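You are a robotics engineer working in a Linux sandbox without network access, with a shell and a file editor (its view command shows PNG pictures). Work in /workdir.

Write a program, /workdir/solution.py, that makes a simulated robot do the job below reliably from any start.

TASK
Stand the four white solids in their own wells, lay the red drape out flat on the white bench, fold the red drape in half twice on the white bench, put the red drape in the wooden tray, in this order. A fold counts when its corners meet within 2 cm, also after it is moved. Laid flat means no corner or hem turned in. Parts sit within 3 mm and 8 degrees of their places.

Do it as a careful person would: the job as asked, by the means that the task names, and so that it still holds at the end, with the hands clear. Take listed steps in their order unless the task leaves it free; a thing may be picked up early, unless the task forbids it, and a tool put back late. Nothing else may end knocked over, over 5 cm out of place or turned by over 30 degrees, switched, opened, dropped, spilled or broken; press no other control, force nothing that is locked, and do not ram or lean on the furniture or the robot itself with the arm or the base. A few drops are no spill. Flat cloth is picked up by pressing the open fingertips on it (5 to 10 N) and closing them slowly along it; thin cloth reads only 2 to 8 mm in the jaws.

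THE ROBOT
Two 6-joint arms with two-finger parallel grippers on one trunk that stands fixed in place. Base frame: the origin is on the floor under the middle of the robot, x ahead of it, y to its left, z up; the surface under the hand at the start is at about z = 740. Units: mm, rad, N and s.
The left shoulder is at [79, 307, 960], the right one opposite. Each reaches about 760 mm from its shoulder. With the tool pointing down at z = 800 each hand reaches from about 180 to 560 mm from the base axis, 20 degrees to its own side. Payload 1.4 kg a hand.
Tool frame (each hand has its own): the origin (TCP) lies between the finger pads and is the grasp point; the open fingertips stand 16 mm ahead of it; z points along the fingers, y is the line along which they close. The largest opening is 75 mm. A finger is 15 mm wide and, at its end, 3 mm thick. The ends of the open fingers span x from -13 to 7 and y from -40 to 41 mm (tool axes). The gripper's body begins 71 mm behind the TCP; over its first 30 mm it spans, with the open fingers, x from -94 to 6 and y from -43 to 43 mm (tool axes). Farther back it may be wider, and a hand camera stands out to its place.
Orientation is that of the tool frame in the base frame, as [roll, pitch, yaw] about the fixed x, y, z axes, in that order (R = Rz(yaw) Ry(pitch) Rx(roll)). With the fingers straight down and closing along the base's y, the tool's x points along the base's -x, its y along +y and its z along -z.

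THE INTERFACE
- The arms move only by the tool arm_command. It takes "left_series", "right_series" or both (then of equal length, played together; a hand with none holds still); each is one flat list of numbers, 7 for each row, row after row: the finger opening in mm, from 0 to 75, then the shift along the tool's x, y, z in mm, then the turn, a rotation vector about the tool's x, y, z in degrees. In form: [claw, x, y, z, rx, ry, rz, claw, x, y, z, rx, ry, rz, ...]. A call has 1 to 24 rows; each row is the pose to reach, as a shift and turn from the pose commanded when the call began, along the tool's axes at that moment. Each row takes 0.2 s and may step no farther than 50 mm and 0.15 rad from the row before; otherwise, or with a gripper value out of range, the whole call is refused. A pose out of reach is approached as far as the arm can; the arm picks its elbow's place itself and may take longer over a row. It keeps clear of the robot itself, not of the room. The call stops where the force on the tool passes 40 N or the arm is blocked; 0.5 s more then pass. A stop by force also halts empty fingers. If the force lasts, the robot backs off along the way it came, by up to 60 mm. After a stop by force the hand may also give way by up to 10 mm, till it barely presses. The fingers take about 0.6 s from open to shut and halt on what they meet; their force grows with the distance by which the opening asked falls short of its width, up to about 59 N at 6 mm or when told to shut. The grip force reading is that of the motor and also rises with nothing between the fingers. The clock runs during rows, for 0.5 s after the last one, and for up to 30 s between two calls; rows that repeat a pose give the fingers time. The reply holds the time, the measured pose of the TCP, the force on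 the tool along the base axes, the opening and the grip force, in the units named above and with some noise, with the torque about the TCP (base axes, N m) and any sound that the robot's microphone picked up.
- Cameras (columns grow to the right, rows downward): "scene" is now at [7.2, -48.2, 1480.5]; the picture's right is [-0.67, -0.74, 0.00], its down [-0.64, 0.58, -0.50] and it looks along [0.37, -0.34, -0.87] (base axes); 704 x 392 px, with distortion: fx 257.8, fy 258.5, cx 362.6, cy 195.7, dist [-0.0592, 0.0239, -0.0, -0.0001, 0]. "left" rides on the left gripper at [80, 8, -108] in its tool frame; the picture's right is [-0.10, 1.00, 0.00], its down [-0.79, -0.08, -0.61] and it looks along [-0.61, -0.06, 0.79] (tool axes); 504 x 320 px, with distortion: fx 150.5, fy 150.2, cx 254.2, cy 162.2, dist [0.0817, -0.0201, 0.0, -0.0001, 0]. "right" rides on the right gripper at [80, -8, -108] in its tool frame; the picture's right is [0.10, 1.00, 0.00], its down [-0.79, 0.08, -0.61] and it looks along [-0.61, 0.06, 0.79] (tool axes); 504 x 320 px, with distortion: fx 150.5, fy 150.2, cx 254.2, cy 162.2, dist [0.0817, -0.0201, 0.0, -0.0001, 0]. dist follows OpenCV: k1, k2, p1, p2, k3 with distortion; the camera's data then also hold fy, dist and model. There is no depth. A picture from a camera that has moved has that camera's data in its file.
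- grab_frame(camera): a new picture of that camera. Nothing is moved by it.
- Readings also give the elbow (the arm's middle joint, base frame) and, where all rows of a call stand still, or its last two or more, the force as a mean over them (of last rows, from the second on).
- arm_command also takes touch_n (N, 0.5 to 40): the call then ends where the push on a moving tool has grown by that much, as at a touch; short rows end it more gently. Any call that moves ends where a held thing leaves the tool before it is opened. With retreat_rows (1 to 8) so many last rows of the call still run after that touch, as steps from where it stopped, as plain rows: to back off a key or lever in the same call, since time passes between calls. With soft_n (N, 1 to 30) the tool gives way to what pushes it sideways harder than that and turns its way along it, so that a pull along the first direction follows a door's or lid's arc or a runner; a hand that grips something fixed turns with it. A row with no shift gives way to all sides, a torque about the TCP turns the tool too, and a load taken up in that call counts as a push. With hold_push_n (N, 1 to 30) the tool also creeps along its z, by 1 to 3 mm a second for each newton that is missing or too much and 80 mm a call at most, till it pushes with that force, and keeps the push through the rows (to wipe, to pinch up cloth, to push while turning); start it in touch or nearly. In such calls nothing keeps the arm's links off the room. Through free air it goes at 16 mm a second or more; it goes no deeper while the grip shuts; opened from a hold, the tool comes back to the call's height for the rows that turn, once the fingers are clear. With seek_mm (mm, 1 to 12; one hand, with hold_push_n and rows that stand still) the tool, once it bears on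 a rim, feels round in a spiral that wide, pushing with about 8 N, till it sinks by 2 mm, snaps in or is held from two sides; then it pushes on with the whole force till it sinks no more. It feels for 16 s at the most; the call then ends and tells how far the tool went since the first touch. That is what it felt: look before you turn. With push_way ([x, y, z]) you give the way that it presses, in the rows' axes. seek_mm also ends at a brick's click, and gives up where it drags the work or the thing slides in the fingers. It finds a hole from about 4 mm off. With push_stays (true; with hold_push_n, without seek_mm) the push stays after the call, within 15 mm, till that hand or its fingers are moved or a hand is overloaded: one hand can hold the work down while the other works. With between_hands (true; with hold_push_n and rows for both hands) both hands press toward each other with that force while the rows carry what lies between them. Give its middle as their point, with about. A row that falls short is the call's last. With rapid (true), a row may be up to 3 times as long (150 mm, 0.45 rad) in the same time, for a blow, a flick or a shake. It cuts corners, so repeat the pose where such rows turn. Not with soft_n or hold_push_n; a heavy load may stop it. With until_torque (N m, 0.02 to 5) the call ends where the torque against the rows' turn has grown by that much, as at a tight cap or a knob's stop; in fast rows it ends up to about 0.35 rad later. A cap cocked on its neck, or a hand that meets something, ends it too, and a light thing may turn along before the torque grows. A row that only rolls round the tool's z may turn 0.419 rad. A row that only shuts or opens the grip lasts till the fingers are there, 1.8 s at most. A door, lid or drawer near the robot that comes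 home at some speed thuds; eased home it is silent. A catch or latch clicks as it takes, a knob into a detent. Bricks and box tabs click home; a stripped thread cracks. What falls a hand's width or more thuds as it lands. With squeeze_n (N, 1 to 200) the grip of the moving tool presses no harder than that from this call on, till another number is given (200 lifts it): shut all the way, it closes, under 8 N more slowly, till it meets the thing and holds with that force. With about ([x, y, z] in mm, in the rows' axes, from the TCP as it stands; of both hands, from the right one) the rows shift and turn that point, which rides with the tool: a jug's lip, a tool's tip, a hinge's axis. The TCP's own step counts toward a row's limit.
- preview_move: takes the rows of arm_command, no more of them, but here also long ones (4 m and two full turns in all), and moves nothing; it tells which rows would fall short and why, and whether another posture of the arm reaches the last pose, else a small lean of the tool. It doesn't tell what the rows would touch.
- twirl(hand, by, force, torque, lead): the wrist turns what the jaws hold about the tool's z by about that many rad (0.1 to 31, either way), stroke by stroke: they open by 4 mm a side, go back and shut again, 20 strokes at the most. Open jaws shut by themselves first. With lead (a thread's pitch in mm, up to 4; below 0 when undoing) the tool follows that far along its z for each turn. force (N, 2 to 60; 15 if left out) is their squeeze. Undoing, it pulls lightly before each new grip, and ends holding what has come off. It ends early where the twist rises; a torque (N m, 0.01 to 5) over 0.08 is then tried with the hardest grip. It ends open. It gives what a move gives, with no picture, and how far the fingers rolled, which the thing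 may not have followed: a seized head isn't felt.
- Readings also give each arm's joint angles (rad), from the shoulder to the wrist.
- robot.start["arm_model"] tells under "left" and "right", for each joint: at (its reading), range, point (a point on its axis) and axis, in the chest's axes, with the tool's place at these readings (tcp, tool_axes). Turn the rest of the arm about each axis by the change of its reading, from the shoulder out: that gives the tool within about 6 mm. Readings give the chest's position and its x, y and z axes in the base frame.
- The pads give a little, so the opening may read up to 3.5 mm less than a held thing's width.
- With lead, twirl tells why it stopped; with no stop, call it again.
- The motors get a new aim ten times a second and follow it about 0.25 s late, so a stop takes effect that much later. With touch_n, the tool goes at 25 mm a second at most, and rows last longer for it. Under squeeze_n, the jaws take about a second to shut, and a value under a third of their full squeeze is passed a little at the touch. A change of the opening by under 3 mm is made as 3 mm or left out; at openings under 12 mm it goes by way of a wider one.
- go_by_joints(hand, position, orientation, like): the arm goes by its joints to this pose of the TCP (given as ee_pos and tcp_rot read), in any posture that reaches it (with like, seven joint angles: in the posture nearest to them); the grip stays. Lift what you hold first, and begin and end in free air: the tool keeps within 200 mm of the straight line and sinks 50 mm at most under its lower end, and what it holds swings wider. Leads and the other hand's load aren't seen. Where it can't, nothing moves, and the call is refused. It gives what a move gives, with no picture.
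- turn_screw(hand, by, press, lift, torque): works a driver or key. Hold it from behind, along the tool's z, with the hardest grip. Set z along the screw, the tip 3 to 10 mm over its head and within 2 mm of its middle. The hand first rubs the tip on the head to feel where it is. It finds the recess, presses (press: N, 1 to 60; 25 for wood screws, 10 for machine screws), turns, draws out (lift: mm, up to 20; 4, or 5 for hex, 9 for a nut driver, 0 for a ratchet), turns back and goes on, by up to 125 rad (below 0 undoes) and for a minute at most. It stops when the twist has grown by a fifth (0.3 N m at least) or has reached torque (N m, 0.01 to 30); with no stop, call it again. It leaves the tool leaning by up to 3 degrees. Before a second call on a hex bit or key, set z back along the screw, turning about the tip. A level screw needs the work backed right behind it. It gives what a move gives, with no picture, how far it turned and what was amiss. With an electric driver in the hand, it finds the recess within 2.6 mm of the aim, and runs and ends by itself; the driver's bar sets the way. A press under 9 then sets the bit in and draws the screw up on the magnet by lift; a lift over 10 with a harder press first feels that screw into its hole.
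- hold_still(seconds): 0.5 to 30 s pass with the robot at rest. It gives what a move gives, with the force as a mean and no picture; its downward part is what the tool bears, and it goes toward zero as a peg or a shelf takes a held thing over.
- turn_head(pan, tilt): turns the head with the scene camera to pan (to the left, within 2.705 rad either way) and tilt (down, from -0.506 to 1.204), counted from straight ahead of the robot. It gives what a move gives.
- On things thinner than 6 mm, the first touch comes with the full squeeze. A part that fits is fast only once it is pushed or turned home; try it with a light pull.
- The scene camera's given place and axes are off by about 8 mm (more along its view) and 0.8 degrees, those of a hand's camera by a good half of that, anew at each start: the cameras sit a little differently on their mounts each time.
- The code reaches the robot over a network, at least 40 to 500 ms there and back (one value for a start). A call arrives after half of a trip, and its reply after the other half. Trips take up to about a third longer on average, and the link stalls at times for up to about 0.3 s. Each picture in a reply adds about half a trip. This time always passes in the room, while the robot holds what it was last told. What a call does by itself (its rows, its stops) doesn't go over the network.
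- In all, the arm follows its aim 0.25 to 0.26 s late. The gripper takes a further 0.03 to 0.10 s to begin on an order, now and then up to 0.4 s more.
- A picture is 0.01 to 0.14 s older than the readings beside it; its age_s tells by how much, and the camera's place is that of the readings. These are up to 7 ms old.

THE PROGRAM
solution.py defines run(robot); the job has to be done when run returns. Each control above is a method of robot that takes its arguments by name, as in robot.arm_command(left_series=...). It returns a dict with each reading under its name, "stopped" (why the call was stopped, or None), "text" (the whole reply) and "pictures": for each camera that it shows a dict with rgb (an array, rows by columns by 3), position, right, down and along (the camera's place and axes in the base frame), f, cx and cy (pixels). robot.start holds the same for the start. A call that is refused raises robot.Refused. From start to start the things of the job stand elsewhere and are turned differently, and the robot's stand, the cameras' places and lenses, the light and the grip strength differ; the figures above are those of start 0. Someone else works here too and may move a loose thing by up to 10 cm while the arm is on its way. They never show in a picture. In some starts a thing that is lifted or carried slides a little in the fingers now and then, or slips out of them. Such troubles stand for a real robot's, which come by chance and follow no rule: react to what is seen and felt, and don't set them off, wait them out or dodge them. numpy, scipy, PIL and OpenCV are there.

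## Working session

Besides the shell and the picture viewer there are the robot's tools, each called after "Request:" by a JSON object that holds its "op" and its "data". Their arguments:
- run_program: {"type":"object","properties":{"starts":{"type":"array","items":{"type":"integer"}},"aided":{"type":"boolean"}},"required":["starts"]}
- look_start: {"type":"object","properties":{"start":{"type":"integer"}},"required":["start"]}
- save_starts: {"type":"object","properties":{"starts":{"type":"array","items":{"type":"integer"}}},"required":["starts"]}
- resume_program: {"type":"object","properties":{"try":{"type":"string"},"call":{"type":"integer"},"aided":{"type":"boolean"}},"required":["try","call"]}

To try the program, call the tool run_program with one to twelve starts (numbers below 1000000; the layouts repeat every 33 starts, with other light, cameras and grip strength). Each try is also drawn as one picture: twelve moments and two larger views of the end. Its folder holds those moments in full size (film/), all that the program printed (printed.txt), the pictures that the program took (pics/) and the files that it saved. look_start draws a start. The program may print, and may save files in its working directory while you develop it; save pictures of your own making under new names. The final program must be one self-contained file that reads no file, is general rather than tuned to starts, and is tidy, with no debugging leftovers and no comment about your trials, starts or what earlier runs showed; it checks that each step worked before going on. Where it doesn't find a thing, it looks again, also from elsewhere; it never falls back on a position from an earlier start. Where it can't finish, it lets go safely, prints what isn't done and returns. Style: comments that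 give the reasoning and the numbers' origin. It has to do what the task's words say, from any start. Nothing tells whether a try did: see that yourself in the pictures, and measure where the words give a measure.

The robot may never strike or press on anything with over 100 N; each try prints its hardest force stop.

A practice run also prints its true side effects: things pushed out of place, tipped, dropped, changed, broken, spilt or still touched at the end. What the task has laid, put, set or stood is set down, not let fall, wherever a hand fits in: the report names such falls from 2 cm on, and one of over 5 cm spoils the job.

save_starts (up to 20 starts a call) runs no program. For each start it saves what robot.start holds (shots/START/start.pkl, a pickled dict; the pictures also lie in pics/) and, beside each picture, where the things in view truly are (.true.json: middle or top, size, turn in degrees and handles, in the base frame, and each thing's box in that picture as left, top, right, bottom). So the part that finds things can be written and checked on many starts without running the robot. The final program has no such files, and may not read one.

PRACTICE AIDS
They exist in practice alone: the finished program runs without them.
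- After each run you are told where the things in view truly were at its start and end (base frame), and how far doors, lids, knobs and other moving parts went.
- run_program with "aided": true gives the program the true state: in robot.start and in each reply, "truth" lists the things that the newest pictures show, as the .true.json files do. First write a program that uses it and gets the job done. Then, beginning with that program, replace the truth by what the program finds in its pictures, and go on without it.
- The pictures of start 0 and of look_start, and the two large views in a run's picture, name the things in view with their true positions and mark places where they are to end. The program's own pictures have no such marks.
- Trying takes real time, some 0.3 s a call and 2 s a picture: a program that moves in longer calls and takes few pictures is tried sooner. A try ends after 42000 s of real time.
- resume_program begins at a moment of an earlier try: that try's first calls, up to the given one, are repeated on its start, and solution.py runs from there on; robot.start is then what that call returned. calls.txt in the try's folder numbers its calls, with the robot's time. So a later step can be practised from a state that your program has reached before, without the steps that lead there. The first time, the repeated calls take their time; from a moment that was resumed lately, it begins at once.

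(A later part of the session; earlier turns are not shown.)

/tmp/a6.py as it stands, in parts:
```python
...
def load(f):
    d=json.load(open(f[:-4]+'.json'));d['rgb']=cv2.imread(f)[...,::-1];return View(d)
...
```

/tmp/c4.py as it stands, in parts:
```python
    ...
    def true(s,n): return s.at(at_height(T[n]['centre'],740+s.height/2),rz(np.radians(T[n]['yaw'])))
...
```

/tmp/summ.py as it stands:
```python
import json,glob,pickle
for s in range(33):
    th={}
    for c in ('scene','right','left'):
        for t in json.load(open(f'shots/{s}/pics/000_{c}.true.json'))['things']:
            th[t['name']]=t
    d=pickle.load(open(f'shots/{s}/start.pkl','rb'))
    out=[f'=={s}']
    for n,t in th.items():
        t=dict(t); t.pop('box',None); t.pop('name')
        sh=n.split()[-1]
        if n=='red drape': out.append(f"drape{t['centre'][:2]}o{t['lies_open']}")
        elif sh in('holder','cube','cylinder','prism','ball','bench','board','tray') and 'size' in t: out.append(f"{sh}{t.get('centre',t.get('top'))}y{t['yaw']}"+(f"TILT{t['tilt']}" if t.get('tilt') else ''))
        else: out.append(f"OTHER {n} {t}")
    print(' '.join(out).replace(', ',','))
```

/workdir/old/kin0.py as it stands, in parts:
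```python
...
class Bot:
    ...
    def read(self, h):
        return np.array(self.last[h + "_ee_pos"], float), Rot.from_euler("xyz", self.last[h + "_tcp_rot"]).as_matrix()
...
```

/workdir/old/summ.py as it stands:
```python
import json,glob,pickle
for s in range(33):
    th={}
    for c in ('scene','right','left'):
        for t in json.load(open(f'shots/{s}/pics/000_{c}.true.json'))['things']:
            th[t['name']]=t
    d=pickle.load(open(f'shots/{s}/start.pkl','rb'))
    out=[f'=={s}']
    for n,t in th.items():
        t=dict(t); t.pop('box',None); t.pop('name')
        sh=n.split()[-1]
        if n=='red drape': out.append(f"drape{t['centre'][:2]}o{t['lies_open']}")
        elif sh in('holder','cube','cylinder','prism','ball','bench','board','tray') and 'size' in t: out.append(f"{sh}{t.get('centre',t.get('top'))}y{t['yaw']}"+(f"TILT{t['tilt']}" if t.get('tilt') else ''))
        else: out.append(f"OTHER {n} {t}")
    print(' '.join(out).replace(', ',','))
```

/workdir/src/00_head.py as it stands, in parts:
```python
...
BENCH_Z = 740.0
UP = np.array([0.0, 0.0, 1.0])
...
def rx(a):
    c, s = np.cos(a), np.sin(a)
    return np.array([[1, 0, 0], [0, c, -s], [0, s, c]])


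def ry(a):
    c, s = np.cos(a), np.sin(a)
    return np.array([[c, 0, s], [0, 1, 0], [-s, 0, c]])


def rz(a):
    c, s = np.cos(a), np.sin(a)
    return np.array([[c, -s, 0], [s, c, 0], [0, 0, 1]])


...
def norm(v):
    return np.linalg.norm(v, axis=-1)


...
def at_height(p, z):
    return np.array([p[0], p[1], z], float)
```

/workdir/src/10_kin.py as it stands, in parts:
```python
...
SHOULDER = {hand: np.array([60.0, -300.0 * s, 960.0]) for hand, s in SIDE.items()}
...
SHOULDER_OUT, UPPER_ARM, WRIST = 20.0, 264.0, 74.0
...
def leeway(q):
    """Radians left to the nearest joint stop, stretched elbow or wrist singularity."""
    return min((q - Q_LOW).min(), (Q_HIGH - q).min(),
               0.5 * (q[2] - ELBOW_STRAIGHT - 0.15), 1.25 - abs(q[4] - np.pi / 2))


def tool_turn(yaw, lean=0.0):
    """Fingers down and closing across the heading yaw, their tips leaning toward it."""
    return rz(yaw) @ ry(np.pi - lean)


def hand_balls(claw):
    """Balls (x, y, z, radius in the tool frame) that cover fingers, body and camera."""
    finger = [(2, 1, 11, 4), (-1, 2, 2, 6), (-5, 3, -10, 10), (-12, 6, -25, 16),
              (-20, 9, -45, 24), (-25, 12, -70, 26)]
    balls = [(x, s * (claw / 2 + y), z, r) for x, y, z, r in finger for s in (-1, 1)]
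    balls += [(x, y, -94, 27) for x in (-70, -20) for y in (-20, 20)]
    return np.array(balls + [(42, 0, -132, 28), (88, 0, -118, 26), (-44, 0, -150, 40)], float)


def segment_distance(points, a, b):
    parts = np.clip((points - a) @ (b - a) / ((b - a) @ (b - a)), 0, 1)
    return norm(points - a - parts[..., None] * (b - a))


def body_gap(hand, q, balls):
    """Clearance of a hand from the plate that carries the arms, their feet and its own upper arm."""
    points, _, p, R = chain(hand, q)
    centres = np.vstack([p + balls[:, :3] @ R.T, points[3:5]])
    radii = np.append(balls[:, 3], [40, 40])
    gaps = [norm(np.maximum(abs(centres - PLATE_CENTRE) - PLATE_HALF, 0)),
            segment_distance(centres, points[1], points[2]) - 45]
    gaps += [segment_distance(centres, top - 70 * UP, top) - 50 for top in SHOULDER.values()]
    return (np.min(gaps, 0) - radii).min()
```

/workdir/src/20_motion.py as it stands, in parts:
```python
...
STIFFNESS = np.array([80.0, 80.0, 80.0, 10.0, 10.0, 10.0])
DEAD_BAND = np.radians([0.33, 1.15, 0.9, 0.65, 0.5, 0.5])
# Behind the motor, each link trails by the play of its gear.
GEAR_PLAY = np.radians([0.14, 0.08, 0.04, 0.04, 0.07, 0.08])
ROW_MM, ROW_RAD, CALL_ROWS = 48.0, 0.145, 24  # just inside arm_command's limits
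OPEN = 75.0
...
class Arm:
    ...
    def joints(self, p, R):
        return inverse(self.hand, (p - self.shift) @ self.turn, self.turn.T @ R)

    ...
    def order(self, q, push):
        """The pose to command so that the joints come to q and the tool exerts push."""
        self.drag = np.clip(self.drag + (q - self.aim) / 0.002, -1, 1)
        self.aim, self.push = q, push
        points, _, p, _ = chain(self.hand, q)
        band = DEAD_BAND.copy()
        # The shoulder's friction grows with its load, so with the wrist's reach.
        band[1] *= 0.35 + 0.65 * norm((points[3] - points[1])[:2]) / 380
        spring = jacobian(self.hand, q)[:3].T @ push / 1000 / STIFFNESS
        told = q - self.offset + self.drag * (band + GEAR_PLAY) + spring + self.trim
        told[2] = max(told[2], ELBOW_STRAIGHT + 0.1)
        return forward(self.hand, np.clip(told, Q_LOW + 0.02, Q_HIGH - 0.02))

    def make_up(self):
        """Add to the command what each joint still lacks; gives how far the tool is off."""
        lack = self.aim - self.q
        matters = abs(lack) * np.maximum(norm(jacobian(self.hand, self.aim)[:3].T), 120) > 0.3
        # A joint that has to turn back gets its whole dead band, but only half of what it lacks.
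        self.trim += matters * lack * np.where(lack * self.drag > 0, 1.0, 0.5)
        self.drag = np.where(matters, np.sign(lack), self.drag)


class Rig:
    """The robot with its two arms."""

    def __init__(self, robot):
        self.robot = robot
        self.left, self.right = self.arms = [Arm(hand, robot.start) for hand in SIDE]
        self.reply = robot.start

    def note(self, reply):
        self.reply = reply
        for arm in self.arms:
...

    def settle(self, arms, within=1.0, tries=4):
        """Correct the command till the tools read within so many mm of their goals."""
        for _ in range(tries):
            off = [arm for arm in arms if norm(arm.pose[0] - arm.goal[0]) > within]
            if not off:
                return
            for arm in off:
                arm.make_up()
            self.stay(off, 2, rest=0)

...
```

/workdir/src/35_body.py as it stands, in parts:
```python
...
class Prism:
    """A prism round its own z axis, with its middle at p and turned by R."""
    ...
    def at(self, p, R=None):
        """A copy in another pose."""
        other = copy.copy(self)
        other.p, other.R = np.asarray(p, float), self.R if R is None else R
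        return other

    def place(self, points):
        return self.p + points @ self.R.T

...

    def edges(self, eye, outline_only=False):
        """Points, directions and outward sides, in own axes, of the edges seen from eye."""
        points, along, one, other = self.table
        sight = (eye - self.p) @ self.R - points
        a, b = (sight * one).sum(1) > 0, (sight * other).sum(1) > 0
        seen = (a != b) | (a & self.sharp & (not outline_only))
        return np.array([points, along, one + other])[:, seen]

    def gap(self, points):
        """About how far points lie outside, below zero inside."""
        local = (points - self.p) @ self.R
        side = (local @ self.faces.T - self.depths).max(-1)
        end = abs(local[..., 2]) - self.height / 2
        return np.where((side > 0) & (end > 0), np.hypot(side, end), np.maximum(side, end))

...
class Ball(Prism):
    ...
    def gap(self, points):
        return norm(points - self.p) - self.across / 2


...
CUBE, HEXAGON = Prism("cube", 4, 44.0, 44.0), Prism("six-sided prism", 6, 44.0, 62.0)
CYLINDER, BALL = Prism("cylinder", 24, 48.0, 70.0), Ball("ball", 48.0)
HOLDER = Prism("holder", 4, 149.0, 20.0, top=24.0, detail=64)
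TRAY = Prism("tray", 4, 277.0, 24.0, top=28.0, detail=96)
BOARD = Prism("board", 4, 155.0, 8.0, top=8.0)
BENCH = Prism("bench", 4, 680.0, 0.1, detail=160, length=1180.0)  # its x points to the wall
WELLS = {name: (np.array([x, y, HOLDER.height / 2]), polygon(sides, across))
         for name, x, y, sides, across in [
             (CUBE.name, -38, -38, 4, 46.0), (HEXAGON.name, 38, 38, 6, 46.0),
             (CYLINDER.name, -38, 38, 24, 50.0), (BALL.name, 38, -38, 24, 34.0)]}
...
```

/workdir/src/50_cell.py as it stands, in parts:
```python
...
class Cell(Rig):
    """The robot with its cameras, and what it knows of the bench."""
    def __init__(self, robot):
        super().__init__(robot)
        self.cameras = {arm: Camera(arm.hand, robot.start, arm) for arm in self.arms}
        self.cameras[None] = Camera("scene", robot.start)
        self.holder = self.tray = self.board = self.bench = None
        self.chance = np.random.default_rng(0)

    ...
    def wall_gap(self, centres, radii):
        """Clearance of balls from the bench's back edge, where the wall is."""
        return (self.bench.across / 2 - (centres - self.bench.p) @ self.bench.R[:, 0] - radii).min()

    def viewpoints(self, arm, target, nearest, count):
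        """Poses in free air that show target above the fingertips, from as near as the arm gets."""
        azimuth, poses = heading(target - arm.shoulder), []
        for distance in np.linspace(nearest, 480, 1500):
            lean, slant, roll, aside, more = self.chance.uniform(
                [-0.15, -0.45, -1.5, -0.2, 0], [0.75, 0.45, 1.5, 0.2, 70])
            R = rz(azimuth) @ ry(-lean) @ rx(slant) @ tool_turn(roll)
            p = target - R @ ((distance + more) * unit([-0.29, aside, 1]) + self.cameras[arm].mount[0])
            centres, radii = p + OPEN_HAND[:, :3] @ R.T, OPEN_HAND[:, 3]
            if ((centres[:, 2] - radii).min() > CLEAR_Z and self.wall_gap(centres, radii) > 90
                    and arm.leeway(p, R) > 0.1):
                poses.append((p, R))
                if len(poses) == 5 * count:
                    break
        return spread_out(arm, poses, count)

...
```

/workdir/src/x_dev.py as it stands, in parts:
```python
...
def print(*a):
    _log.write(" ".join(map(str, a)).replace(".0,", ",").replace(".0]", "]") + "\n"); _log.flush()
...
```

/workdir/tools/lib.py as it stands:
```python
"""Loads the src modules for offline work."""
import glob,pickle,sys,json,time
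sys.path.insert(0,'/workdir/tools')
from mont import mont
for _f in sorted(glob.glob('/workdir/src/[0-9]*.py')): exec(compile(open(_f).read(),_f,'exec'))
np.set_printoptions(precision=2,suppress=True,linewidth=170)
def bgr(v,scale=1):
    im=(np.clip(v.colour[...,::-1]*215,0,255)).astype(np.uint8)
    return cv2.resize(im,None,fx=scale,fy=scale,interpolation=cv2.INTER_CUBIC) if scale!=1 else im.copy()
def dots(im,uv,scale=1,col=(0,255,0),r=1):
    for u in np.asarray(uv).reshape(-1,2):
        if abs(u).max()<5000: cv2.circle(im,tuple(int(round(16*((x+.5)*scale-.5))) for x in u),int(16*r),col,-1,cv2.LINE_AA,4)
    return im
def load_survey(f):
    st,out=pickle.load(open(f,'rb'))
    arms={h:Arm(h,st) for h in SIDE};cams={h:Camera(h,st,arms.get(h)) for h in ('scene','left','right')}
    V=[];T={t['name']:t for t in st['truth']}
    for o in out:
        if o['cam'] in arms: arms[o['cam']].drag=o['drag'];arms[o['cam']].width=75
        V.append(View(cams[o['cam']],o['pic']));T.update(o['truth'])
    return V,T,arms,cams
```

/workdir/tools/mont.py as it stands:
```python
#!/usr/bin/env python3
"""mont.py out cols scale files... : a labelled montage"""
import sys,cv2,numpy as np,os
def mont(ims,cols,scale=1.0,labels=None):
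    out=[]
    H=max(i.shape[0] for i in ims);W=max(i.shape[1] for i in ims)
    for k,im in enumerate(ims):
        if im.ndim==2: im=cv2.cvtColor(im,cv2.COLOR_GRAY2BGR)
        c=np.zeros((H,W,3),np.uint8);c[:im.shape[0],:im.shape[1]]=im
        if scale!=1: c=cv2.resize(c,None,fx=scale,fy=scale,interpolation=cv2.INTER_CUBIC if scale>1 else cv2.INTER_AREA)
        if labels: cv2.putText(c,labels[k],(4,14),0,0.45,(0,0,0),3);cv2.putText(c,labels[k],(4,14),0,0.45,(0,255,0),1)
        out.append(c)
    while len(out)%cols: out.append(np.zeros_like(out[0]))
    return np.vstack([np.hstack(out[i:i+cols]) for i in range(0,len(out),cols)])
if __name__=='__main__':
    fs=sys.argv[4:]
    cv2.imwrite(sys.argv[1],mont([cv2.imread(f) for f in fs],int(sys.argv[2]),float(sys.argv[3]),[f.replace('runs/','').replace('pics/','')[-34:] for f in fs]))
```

View /workdir/v/fr.png

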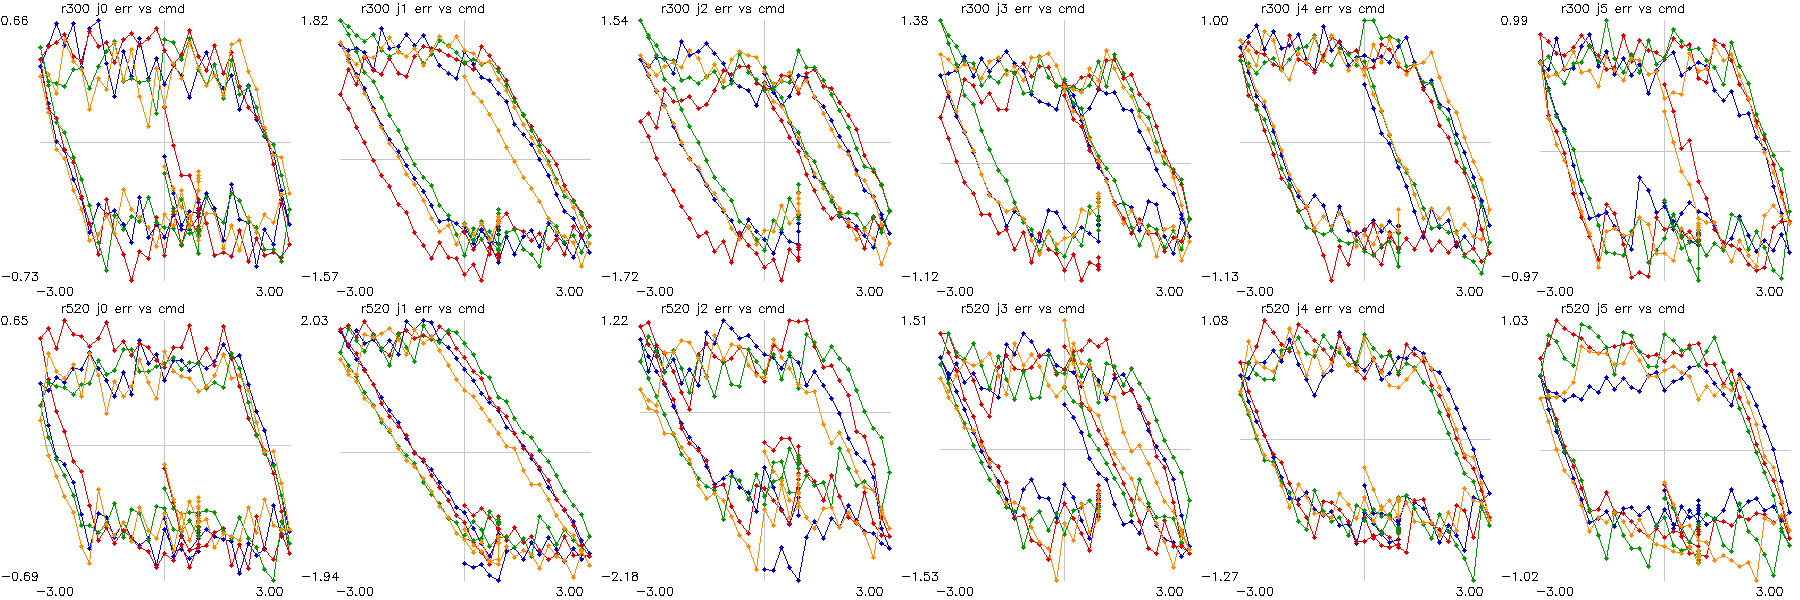

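```bash
cd /workdir && ls runs/019_start21/pics | head -50 | tr '\n' ' '; python3 tools/mont.py v/a.png 3 1 runs/019_start21/pics/*left.png 2>&1 | tail -1; python3 old/summ.py | sed -E 's/ (cube|cylinder|prism|ball)\[[^ ]*//g' | cut -c1-200; python3 -c "
import json;d=json.load(open('shots/3/pics/000_scene.true.json'));print({k:v for k,v in d.items() if k!='things'});print([t for t in d['things'] if 'holder' in t['name'] or 'well' in t['name'] or 'drape' in t['name']])"
```

```text
000_left.json 000_left.png 000_right.json 000_right.png 000_scene.json 000_scene.png 004_scene.json 004_scene.png 008_right.json 008_right.png 011_right.json 011_right.png 013_right.json 013_right.png 017_right.json 017_right.png 019_right.json 019_right.png 022_right.json 022_right.png 024_right.json 024_right.png 027_right.json 027_right.png 029_right.json 029_right.png 035_left.json 035_left.png 037_left.json 037_left.png 040_left.json 040_left.png 042_left.json 042_left.png 045_left.json 045_left.png 047_left.json 047_left.png 050_left.json 050_left.png 053_left.json 053_left.png 055_left.json 055_left.png 059_scene.json 059_scene.png ==0 holder[661.0,-84.0,752.0]y-14.0 drape[317.0,-185.0]o0.23 bench[450.0,-252.0,740.0]y45.0 board[504.0,144.0,747.0]y-136.0 tray[86.0,-474.0,754.0]y-145.0
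==1 holder[511.0,524.0,752.0]y50.0 drape[443.0,166.0]o0.23 tray[326.0,-211.0,745.0]y-95.0 board[276.0,494.0,747.0]y-93.0 tray[326.0,-211.0,754.0]y-95.0
==2 holder[477.0,643.0,752.0]y172.0 drape[452.0,211.0]o0.22 bench[496.0,240.0,740.0]y90.0 tray[363.0,-4.0,745.0]y-81.0 tray[363.0,-4.0,754.0]y-81.0 board[254.0,537.0,747.0]y-98.0
==3 holder[518.0,488.0,752.0]y123.0 drape[380.0,122.0]o0.25 bench[496.0,140.0,740.0]y90.0 tray[343.0,-281.0,745.0]y-92.0 board[257.0,431.0,747.0]y-77.0 tray[343.0,-281.0,754.0]y-92.0
==4 holder[675.0,-124.0,752.0]y-144.0 drape[442.0,-210.0]o0.24 bench[485.0,-287.0,740.0]y45.0 tray[97.0,-487.0,754.0]y-133.0
==5 holder[525.0,409.0,752.0]y157.0 drape[380.0,161.0]o0.23 bench[496.0,140.0,740.0]y90.0 tray[319.0,-105.0,745.0]y-96.0 tray[319.0,-105.0,754.0]y-96.0 board[261.0,475.0,747.0]y-84.0
==6 holder[494.0,431.0,752.0]y-25.0 drape[393.0,151.0]o0.22 bench[496.0,140.0,740.0]y90.0 tray[375.0,-179.0,745.0]y-82.0 board[269.0,457.0,747.0]y-101.0 tray[375.0,-179.0,754.0]y-82.0
==7 holder[627.0,-114.0,752.0]y38.0 drape[311.0,-259.0]o0.24 bench[414.0,-287.0,740.0]y45.0 tray[82.0,-457.0,754.0]y-147.0 board[502.0,120.0,747.0]y-162.0
==8 holder[496.0,481.0,752.0]y59.0 drape[423.0,198.0]o0.2 tray[358.0,-39.0,745.0]y-81.0 tray[358.0,-39.0,754.0]y-81.0 board[270.0,598.0,747.0]y-101.0
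==9 holder[477.0,417.0,752.0]y-177.0 drape[388.0,149.0]o0.22 bench[496.0,140.0,740.0]y90.0 tray[376.0,-105.0,745.0]y-85.0 tray[376.0,-105.0,754.0]y-85.0 board[242.0,460.0,747.0]y-89.0
==10 holder[518.0,482.0,752.0]y-74.0 drape[355.0,187.0]o0.24 bench[496.0,190.0,740.0]y90.0 tray[387.0,-94.0,745.0]y-81.0 board[305.0,532.0,747.0]y-114.0 tray[387.0,-94.0,754.0]y-81.0
==11 holder[488.0,548.0,752.0]y-85.0 drape[423.0,275.0]o0.21 bench[496.0,240.0,740.0]y90.0 tray[355.0,-187.0,745.0]y-96.0 board[263.0,554.0,747.0]y-88.0 tray[355.0,-187.0,754.0]y-96.0
==12 holder[694.0,-7.0,752.0]y-88.0 drape[408.0,-255.0]o0.25 bench[485.0,-287.0,740.0]y45.0 tray[138.0,-466.0,754.0]y-143.0 board[523.0,111.0,747.0]y-136.0
==13 holder[520.0,469.0,752.0]y-16.0 drape[450.0,168.0]o0.24 tray[337.0,-213.0,745.0]y-81.0 board[259.0,462.0,747.0]y-90.0 tray[337.0,-213.0,754.0]y-81.0
==14 holder[497.0,415.0,752.0]y-136.0 drape[458.0,135.0]o0.21 tray[330.0,-174.0,745.0]y-79.0 board[277.0,458.0,747.0]y-89.0 tray[330.0,-174.0,754.0]y-79.0
==15 holder[507.0,439.0,752.0]y53.0 drape[419.0,212.0]o0.22 tray[359.0,-166.0,745.0]y-107.0 tray[359.0,-166.0,754.0]y-107.0 board[258.0,497.0,747.0]y-78.0
==16 holder[631.0,-21.0,752.0]y172.0 drape[338.0,-218.0]o0.25 bench[414.0,-287.0,740.0]y45.0 board[452.0,101.0,747.0]y-137.0 tray[46.0,-465.0,754.0]y-122.0
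==17 holder[519.0,490.0,752.0]y-80.0 drape[449.0,74.0]o0.21 bench[496.0,140.0,740.0]y90.0 tray[364.0,-207.0,745.0]y-72.0 board[268.0,490.0,747.0]y-102.0 tray[364.0,-207.0,754.0]y-72.0
==18 holder[511.0,462.0,752.0]y-76.0 drape[382.0,139.0]o0.22 bench[496.0,190.0,740.0]y90.0 tray[371.0,-126.0,745.0]y-88.0 tray[371.0,-126.0,754.0]y-88.0 board[282.0,463.0,747.0]y-97.0
==19 holder[459.0,532.0,752.0]y-99.0 drape[421.0,164.0]o0.22 bench[496.0,140.0,740.0]y90.0 tray[342.0,-145.0,745.0]y-87.0 board[257.0,448.0,747.0]y-93.0 tray[342.0,-145.0,754.0]y-87.0
==20 holder[631.0,-84.0,752.0]y132.0 drape[388.0,-148.0]o0.23 bench[450.0,-252.0,740.0]y45.0 tray[120.0,-465.0,754.0]y-136.0 board[498.0,127.0,747.0]y-123.0
==21 holder[526.0,472.0,752.0]y-5.0 drape[376.0,95.0]o0.23 bench[496.0,140.0,740.0]y90.0 tray[385.0,-135.0,745.0]y-86.0 board[279.0,475.0,747.0]y-76.0 tray[385.0,-135.0,754.0]y-86.0
==22 holder[509.0,375.0,752.0]y46.0 drape[343.0,108.0]o0.2 bench[496.0,140.0,740.0]y90.0 tray[378.0,-130.0,745.0]y-105.0 board[286.0,475.0,747.0]y-74.0 tray[378.0,-130.0,754.0]y-105.0
==23 holder[517.0,447.0,752.0]y69.0 drape[447.0,237.0]o0.25 bench[496.0,190.0,740.0]y90.0 tray[411.0,-214.0,745.0]y-92.0 board[269.0,508.0,747.0]y-98.0 tray[411.0,-214.0,754.0]y-92.0
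==24 holder[662.0,-125.0,752.0]y-28.0 drape[409.0,-275.0]o0.23 bench[450.0,-323.0,740.0]y45.0 tray[93.0,-464.0,754.0]y-133.0 board[532.0,65.0,747.0]y-121.0
==25 holder[505.0,603.0,752.0]y-71.0 drape[363.0,263.0]o0.22 bench[496.0,240.0,740.0]y90.0 tray[343.0,-56.0,745.0]y-91.0 tray[343.0,-56.0,754.0]y-91.0 board[273.0,576.0,747.0]y-98.0
==26 holder[496.0,465.0,752.0]y37.0 drape[384.0,79.0]o0.27 bench[496.0,140.0,740.0]y90.0 tray[307.0,-171.0,745.0]y-89.0 board[256.0,479.0,747.0]y-90.0 tray[307.0,-171.0,754.0]y-89.0
==27 holder[492.0,620.0,752.0]y-178.0 drape[432.0,277.0]o0.24 bench[496.0,240.0,740.0]y90.0 tray[358.0,-75.0,745.0]y-76.0 board[293.0,532.0,747.0]y-72.0 tray[358.0,-75.0,754.0]y-76.0
==28 holder[498.0,574.0,752.0]y113.0 drape[466.0,222.0]o0.22 tray[325.0,-75.0,745.0]y-89.0 board[254.0,564.0,747.0]y-96.0 tray[325.0,-75.0,754.0]y-89.0
==29 holder[514.0,439.0,752.0]y97.0 drape[389.0,144.0]o0.23 bench[496.0,140.0,740.0]y90.0 tray[384.0,-134.0,745.0]y-79.0 board[247.0,460.0,747.0]y-93.0 tray[384.0,-134.0,754.0]y-79.0
==30 holder[551.0,-160.0,752.0]y-169.0 drape[341.0,-213.0]o0.21 bench[379.0,-322.0,740.0]y45.0 tray[26.0,-510.0,745.0]y-137.0 board[442.0,73.0,747.0]y-134.0 tray[26.0,-510.0,754.0]y-137.0
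==31 holder[516.0,392.0,752.0]y34.0 drape[417.0,179.0]o0.26 bench[496.0,140.0,740.0]y90.0 tray[397.0,-151.0,745.0]y-85.0 board[249.0,467.0,747.0]y-90.0 tray[397.0,-151.0,754.0]y-85.0
==32 holder[523.0,378.0,752.0]y64.0 drape[367.0,82.0]o0.23 bench[496.0,140.0,740.0]y90.0 tray[327.0,-269.0,745.0]y-89.0 board[273.0,470.0,747.0]y-90.0 tray[327.0,-269.0,754.0]y-89.0
{'time_s': 0.0}
[{'name': 'wooden holder', 'centre': [518.0, 488.0, 752.0], 'size': [150.0, 150.0, 24.0], 'yaw': 123.0, 'tilt': 0, 'foot_top_z': [740.0, 764.0], 'box': [161, 90, 232, 154]}, {'name': 'red drape', 'centre': [380.0, 122.0, 759.0], 'corners': [[303.0, 226.0, 741.0], [324.0, -13.0, 750.0], [491.0, 42.0, 741.0], [456.0, 189.0, 748.0]], 'top_z': 808.0, 'own_corners': [[412.0, 154.0, 741.0], [303.0, 226.0, 741.0], [370.0, 54.0, 741.0], [491.0, 42.0, 741.0]], 'lies_open': 0.25, 'box': [277, 138, 373, 206]}, {'name': 'drape tray', 'top': [343.0, -281.0, 745.0], 'size': [270.0, 270.0], 'yaw': -92.0}]
```

View /workdir/v/a.png

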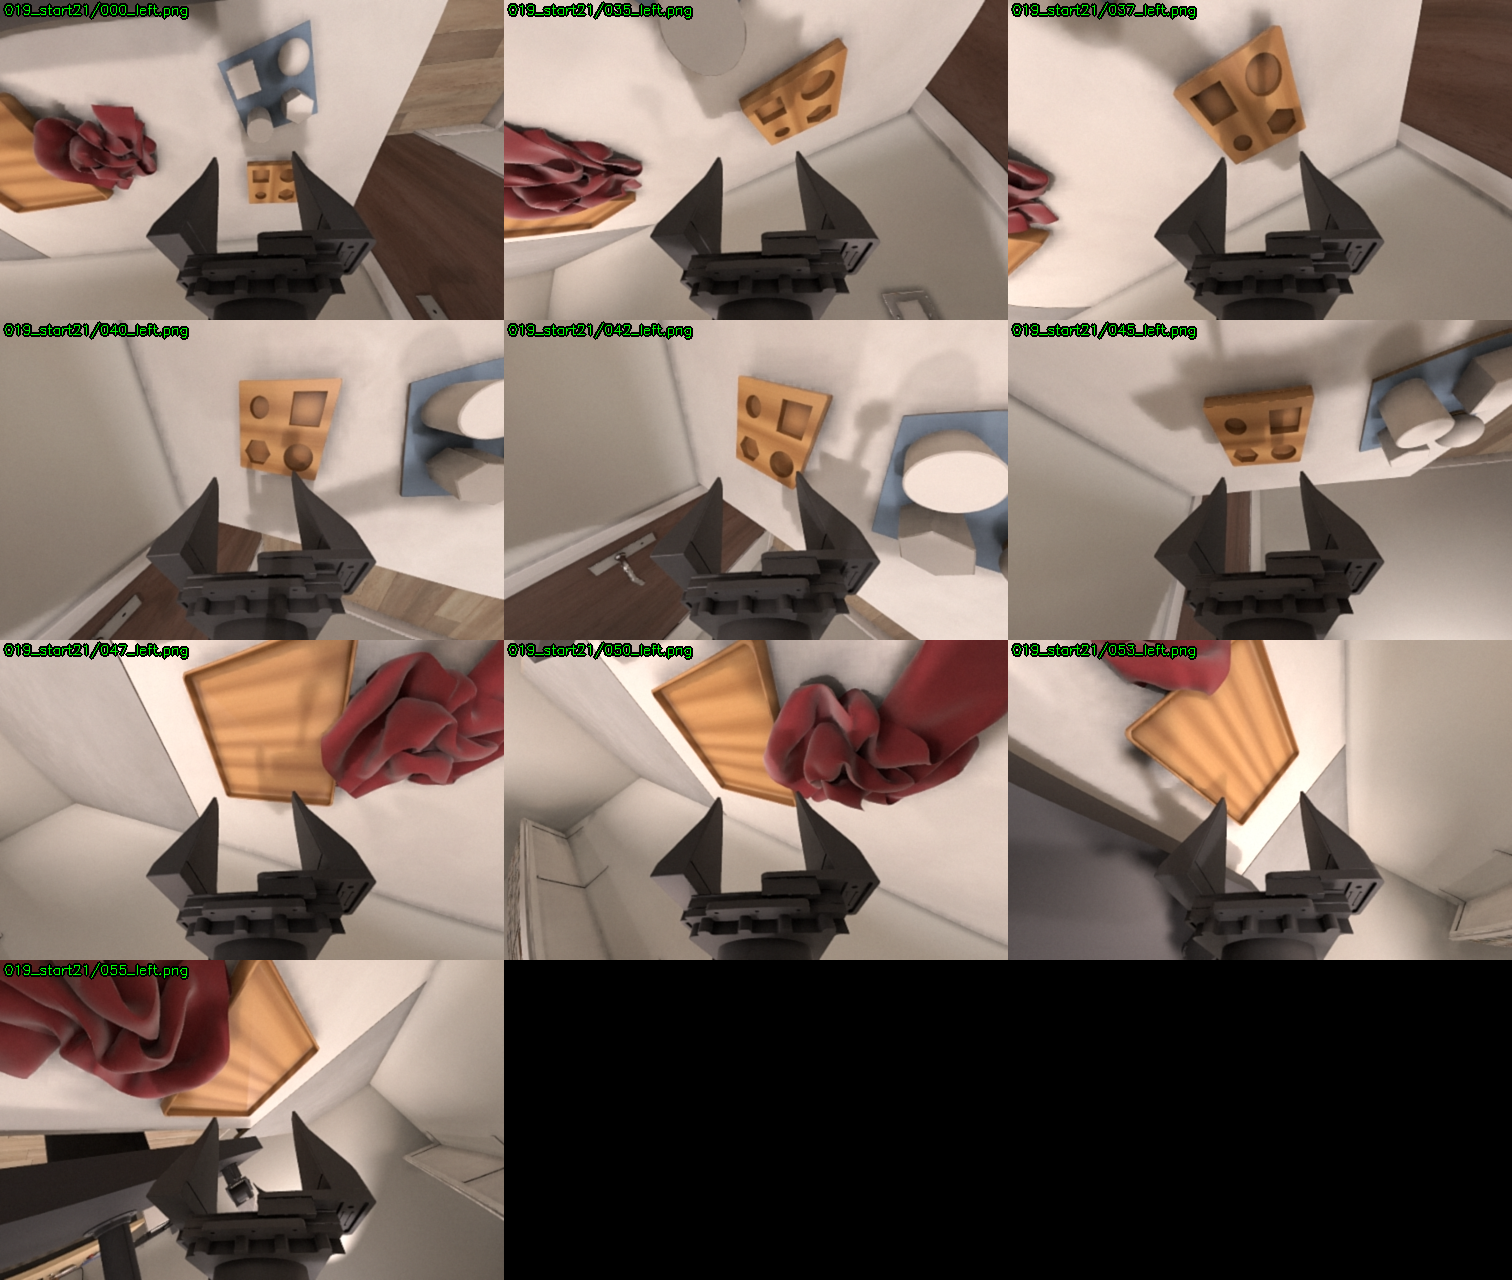

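```bash
cd /workdir && export OMP_NUM_THREADS=1 && python3 - <<'E'
p='src/10_kin.py'; s=open(p).read()
a=s.index("    finger = [(2, 1"); b=s.index("    balls += [(x, y, -94")
s=s[:a]+'''    # Cuts through a finger: z, the x of its sloping edge, half its thickness.
    cuts = [(15, -8, 1), (2, -17, 2), (-12, -26, 3), (-26, -36, 5), (-40, -45, 8), (-58, -58, 11)]
    balls = [(x, s * (claw / 2 + r), z, r) for z, edge, r in cuts
             for x in np.linspace(edge + r, 6 - r / 2, 3) for s in (-1, 1)]
'''+s[b:]
s=s.replace('''    """Clearance of a hand from the plate that carries the arms, their feet and its own upper arm."""''','''    """Clearance of a hand from the plate that carries the arms, its own arm and the parked one."""''')
s=s.replace('''    gaps += [segment_distance(centres, top - 70 * UP, top) - 50 for top in SHOULDER.values()]
''','''    own, other = SHOULDER[hand], SHOULDER[hand] * [1, -1, 1]
    gaps += [segment_distance(centres, own - 70 * UP, own) - 50,
             segment_distance(centres, other - 70 * UP, other + UPPER_ARM * UP) - 85]
''')
open(p,'w').write(s)

p='src/20_motion.py'; s=open(p).read()
s=s.replace("[0.33, 1.15, 0.9, 0.65, 0.5, 0.5]","[0.3, 1.45, 1.0, 0.8, 0.65, 0.55]")
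s=s.replace("band[1] *= 0.35 + 0.65 *","band[1] *= 0.55 + 0.45 *")
a=s.index("    def make_up"); b=s.index("\n\nclass Rig")
s=s[:a]+'''    def make_up(self):
        """Add to the command what each joint still lacks, where that is more than its jitter."""
        lack = self.aim - self.q
        matters = abs(lack) > JITTER + GEAR_PLAY
        # A joint that has gone too far must cross its dead band again, and then tends to jump.
        back = matters & (lack * self.drag < 0)
        self.trim += matters * lack - back * np.sign(lack) * 2 * JITTER
        self.drag = np.where(matters, np.sign(lack), self.drag)
'''+s[b:]
s=s.replace("ROW_MM, ROW_RAD,","JITTER = np.radians(0.15)  # the scatter of where a joint comes to rest\nROW_MM, ROW_RAD,",1)
s=s.replace("def settle(self, arms, within=1.0, tries=4):","def settle(self, arms, within=2.5, tries=3):")
open(p,'w').write(s)

p='src/35_body.py'; s=open(p).read()
s=s.replace('''    def edges(self, eye, outline_only=False):
        """Points, dir''','''    def twins(self):
        """The poses that look the same, but for those with the z axis pointing down."""
        turns = [self.R @ rx(flip) @ rz(2 * np.pi * k / self.sides)
                 for flip in (0, np.pi) for k in range(self.sides)]
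        return [self.at(self.p, R) for R in turns if R[2, 2] > -0.5]

    def edges(self, eye, outline_only=False):
        """Points, dir''')
s=s.replace('''    def edges(self, eye, outline_only=False):
        sight =''','''    def twins(self):
        return [self.at(self.p, rz(yaw) @ ry(-lean)) for yaw in np.radians(np.arange(0, 360, 15))
                for lean in np.radians(np.arange(-40, 56, 8))]

    def edges(self, eye, outline_only=False):
        sight =''')
open(p,'w').write(s)
E
cat > src/60_solids.py <<'E'
# --------------------------------------------------------- seating the solids

SOLIDS = [CUBE, HEXAGON, CYLINDER, BALL]  # the round ones last: they leave the fingers most choice
PAD = np.array([-2.0, 0.0, 5.0])  # the point between the pads that is put on a solid's axis
LEANS = np.radians(np.arange(-55, 56, 5))
WELL_DEPTH = 14.0
BALL_SINKS = 24.0 - np.sqrt(24.0 ** 2 - 17.0 ** 2)  # it rests on its well's rim
LIFT = 95.0


def grip_pose(solid, lean):
    """The tool's pose with the pads on a ball's middle or on the top third of a prism."""
    R = solid.R @ tool_turn(0, lean)
    rise = 0.0 if solid.name == BALL.name else 0.2 * solid.height
    return solid.place(rise * UP) - R @ PAD, R


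def seated_pose(shape, holder):
    sinks = BALL_SINKS if shape.name == BALL.name else WELL_DEPTH
    return shape.at(holder.place(WELLS[shape.name][0] + (shape.height / 2 - sinks) * UP), holder.R)


class Seating:
    """The first step: each solid into its well."""

    def __init__(self, cell):
        self.cell = cell

    def others(self, solid):
        return [other for other in self.cell.solids.values() if other.name != solid.name]

    def easiest(self, arm, solid, lean, spare, floor=-np.inf):
        """Which of a solid's twins is the easiest to hold with that lean and spare opening."""
        cell, balls = self.cell, hand_balls(solid.across + spare)
        obstacles = cell.obstacles(but=solid)
        return max(((cell.ease(arm, *grip_pose(twin, lean), balls, obstacles, LIFT), twin)
                    for twin in solid.twins()), key=first)

    def plan(self, solid, goal):
        """The ease, arm, lean and twins of the easiest way to bring solid to goal in one grip."""
        plans = [(-np.inf,)]
        for arm in self.cell.arms:
            for lean in [0.0] if solid.name == BALL.name else sorted(LEANS, key=abs):
                put, end = self.easiest(arm, goal, lean, 10)
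                if put > max(plans, key=first)[0]:
                    take, start = self.easiest(arm, solid, lean, 20)
                    plans.append((min(take, put), arm, lean, start, end))
        return max(plans, key=first)
E
cat >> src/00_head.py <<'E'


def first(items):
    return items[0]
E
python3 - <<'E'
p='/workdir/src/50_cell.py'; s=open(p).read()
s=s.replace('''    def viewpoints(''','''    def obstacles(self, but=None):
        things = [self.holder, self.tray, self.board, self.heap, *self.solids.values()]
        return [thing for thing in things if thing and (not but or thing.name != but.name)]

    def ease(self, arm, p, R, balls, obstacles, lift):
        """The least margin of a pose and of the way up from it: 0 for none, near 1 for ample."""
        if R[2, 2] > -0.4 or norm(p - arm.shoulder) > 780:
            return -9.0
        margin = arm.leeway(p, R) / 0.2
        if margin > 0:
            centres, radii = p + balls[:, :3] @ R.T, balls[:, 3]
            gaps = np.min([centres[:, 2] - BENCH_Z] + [thing.gap(centres) for thing in obstacles], 0)
            # The farther back on the hand, the less exactly its place is known.
            ample = 6 + 0.08 * norm(balls[:, :3])
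            margin = min(1.0, margin, arm.leeway(p + lift * UP, R) / 0.2,
                         ((gaps - radii) / ample).min(), self.wall_gap(centres, radii) / 40)
        # Of equals, take an upright hand with its wrist little rolled.
        return margin - 0.3 * (1 + R[2, 2]) - 0.02 * abs(arm.joints(p, R)[5])

    def viewpoints(''')
s=s.replace("self.holder = self.tray = self.board = self.bench = None","self.holder = self.tray = self.board = self.bench = self.heap = None\n        self.solids = {}")
open(p,'w').write(s)
E
cat > /tmp/pl.py <<'E'
exec(open('/workdir/tools/lib.py').read())
class R0: pass
def truth(s):
    th={}
    for c in ('scene','right','left'):
        for t in json.load(open(f'shots/{s}/pics/000_{c}.true.json'))['things']: th[t['name']]=t
    return th
def cell_of(s):
    r=R0(); r.start=pickle.load(open(f'shots/{s}/start.pkl','rb')); c=Cell(r); T=truth(s)
    f=lambda sh,n: sh.at(at_height(T[n]['centre'],sh.p[2]),rz(np.radians(T[n]['yaw']))) if n in T else None
    c.holder,c.tray,c.board=f(HOLDER,'wooden holder'),f(TRAY,'wooden tray'),f(BOARD,'parts board')
    b=T.get('white bench',dict(top=[496,190,740],yaw=90)); c.bench=BENCH.at(b['top'],rz(np.radians(b['yaw']-90)))
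    c.heap=Prism('heap',24,230,70).at(at_height(T['red drape']['centre'],775))
    for sh in SOLIDS:
        t=T.get('white '+sh.name)
        if t: c.solids[sh.name]=sh.at(t['centre'],rz(np.radians(t['yaw']))@rx(np.radians(t['tilt'] if sh is not BALL else 0)))
    return c
if __name__=='__main__':
  for s in range(33):
    c=cell_of(s); S=Seating(c); out=[]; t0=time.time()
    for sh in SOLIDS:
        g=seated_pose(sh,c.holder)
        put=max(S.easiest(a,g,l,10)[0] for a in c.arms for l in ([0] if sh is BALL else LEANS[11:]))
        if sh.name in c.solids:
            e,a,l,st,en=S.plan(c.solids[sh.name],g); out.append('%s %5.2f/%5.2f %s%3d'%(sh.name[:3],e,put,a.hand[0],np.degrees(l)))
        else: out.append('%s   -  /%5.2f     '%(sh.name[:3],put))
        c.solids[sh.name]=g
    print('%2d'%s,' | '.join(out),'%.0fs'%(time.time()-t0))
E
python3 /tmp/pl.py
```

```text
 0 cub  0.32/ 0.32 r 35 | six -0.81/-0.81 r 55 | cyl  0.91/ 0.91 r 45 | bal  0.32/ 0.32 r  0 1s
 1 cub  0.58/ 0.58 l  5 | six  0.96/ 0.98 l 20 | cyl  0.86/ 1.00 l-50 | bal  0.40/ 0.40 l  0 1s
 2 cub  0.32/ 0.32 l 55 | six  0.99/ 0.99 l 14 | cyl  0.97/ 0.97 l 25 | bal  0.48/ 0.48 l  0 1s
 3 cub  0.42/ 0.42 l 20 | six  0.99/ 0.99 l  5 | cyl  0.99/ 1.00 l 10 | bal  0.52/ 0.52 l  0 1s
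 4 cub -0.72/-0.72 r 45 | six -0.89/-0.42 r 50 | cyl  0.13/ 0.13 r 55 | bal -0.76/ 0.31 r  0 1s
 5 cub  0.42/ 0.42 l 20 | six  0.99/ 0.99 l  0 | cyl  0.98/ 0.99 l 14 | bal  0.66/ 0.66 l  0 1s
 6 cub  0.66/ 0.66 l  0 | six  0.98/ 0.98 l 20 | cyl  0.99/ 1.00 l  5 | bal  0.67/ 0.67 l  0 1s
 7 cub  0.32/ 0.35 r 35 | six  0.80/ 0.91 r 45 | cyl  0.96/ 0.97 r 29 | bal  0.32/ 0.32 r  0 1s
 8 cub  0.59/ 0.59 l  5 | six  0.99/ 0.99 l 10 | cyl  1.00/ 1.00 l  0 | bal  0.57/ 0.57 l  0 1s
 9 cub  0.65/ 0.65 l  0 | six  1.00/ 1.00 l  0 | cyl  0.89/ 0.99 l 50 | bal  0.68/ 0.68 l  0 1s
10 cub  0.65/ 0.65 l  0 | six  0.96/ 0.96 l 25 | cyl  0.97/ 0.97 l 25 | bal  0.67/ 0.67 l  0 1s
11 cub  0.58/ 0.59 l  5 | six  0.95/ 0.98 l-14 | cyl  0.97/ 0.97 l 25 | bal  0.68/ 0.68 l  0 1s
12 cub  0.31/ 0.31 l 50 | six -2.46/-1.04 r 55 | cyl -1.01/-1.01 l 55 | bal  0.32/ 0.32 r  0 1s
13 cub  0.56/ 0.66 l -5 | six  0.96/ 0.96 l 25 | cyl  0.98/ 0.99 l 14 | bal  0.64/ 0.64 l  0 1s
14 cub  0.65/ 0.65 l  0 | six  0.99/ 0.99 l  5 | cyl  0.98/ 0.99 l 14 | bal  0.68/ 0.68 l  0 1s
15 cub  0.66/ 0.66 l  0 | six  0.99/ 0.99 l 10 | cyl  1.00/ 1.00 l  0 | bal  0.52/ 0.52 l  0 1s
16 cub  0.32/ 0.32 l 55 | six  0.88/ 0.94 l 50 | cyl  0.89/ 0.89 r 50 | bal  0.33/ 0.33 l  0 1s
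17 cub  0.65/ 0.65 l  0 | six  0.96/ 0.96 l 25 | cyl  0.96/ 0.97 l 25 | bal  0.67/ 0.67 l  0 1s
18 cub  0.53/ 0.67 l 10 | six  0.97/ 0.97 l 20 | cyl  0.98/ 0.98 l 20 | bal  0.68/ 0.68 l  0 1s
19 cub  0.36/ 0.66 l  0 | six  0.99/ 0.99 l 10 | cyl  0.97/ 0.98 l 20 | bal  0.68/ 0.68 l  0 1s
20 cub -0.39/ 0.32 r 50 | six  0.25/ 0.96 l 45 | cyl  0.92/ 0.92 r 40 | bal  0.32/ 0.32 l  0 1s
21 cub  0.67/ 0.67 l  0 | six  0.94/ 0.95 l 29 | cyl  1.00/ 1.00 l 10 | bal  0.52/ 0.52 l  0 1s
22 cub  0.66/ 0.66 l  0 | six  0.99/ 0.99 l  5 | cyl  1.00/ 1.00 l  0 | bal  0.64/ 0.64 l  0 1s
23 cub  0.54/ 0.54 l  5 | six  0.99/ 0.99 l 10 | cyl  1.00/ 1.00 l  5 | bal  0.40/ 0.40 l  0 1s
24 cub  0.32/ 0.32 r 35 | six -0.65/ 0.24 r 50 | cyl  0.91/ 0.91 r 45 | bal  0.32/ 0.32 r  0 1s
25 cub  0.59/ 0.47 l -5 | six  0.95/ 0.95 l 29 | cyl  0.94/ 0.94 l 35 | bal  0.65/ 0.65 l  0 1s
26 cub  0.66/ 0.67 l  0 | six  0.98/ 0.99 l 14 | cyl  0.98/ 1.00 l -5 | bal  0.57/ 0.57 l  0 1s
27 cub -0.01/ 0.32 l 35 | six  0.96/ 0.99 l 10 | cyl  0.97/ 0.97 l 25 | bal  0.57/ 0.57 l  0 1s
28 cub  0.39/ 0.39 l 25 | six  0.98/ 0.98 l 14 | cyl  0.99/ 0.99 l 10 | bal  0.40/ 0.40 l  0 1s
29 cub  0.38/ 0.48 l 14 | six  0.99/ 0.99 l  5 | cyl  0.99/ 1.00 l  5 | bal  0.57/ 0.57 l  0 1s
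30 cub  0.38/ 0.38 r 25 | six  0.87/ 1.00 r 50 | cyl  0.97/ 0.97 r 25 | bal  0.65/ 0.65 r  0 1s
31 cub  0.36/ 0.66 l-14 | six  0.98/ 0.98 l 14 | cyl  1.00/ 1.00 l  0 | bal  0.57/ 0.57 l  0 1s
32 cub  0.59/ 0.59 l  5 | six  0.99/ 0.99 l  5 | cyl  0.65/ 1.00 l-45 | bal  0.57/ 0.57 l  0 1s
```

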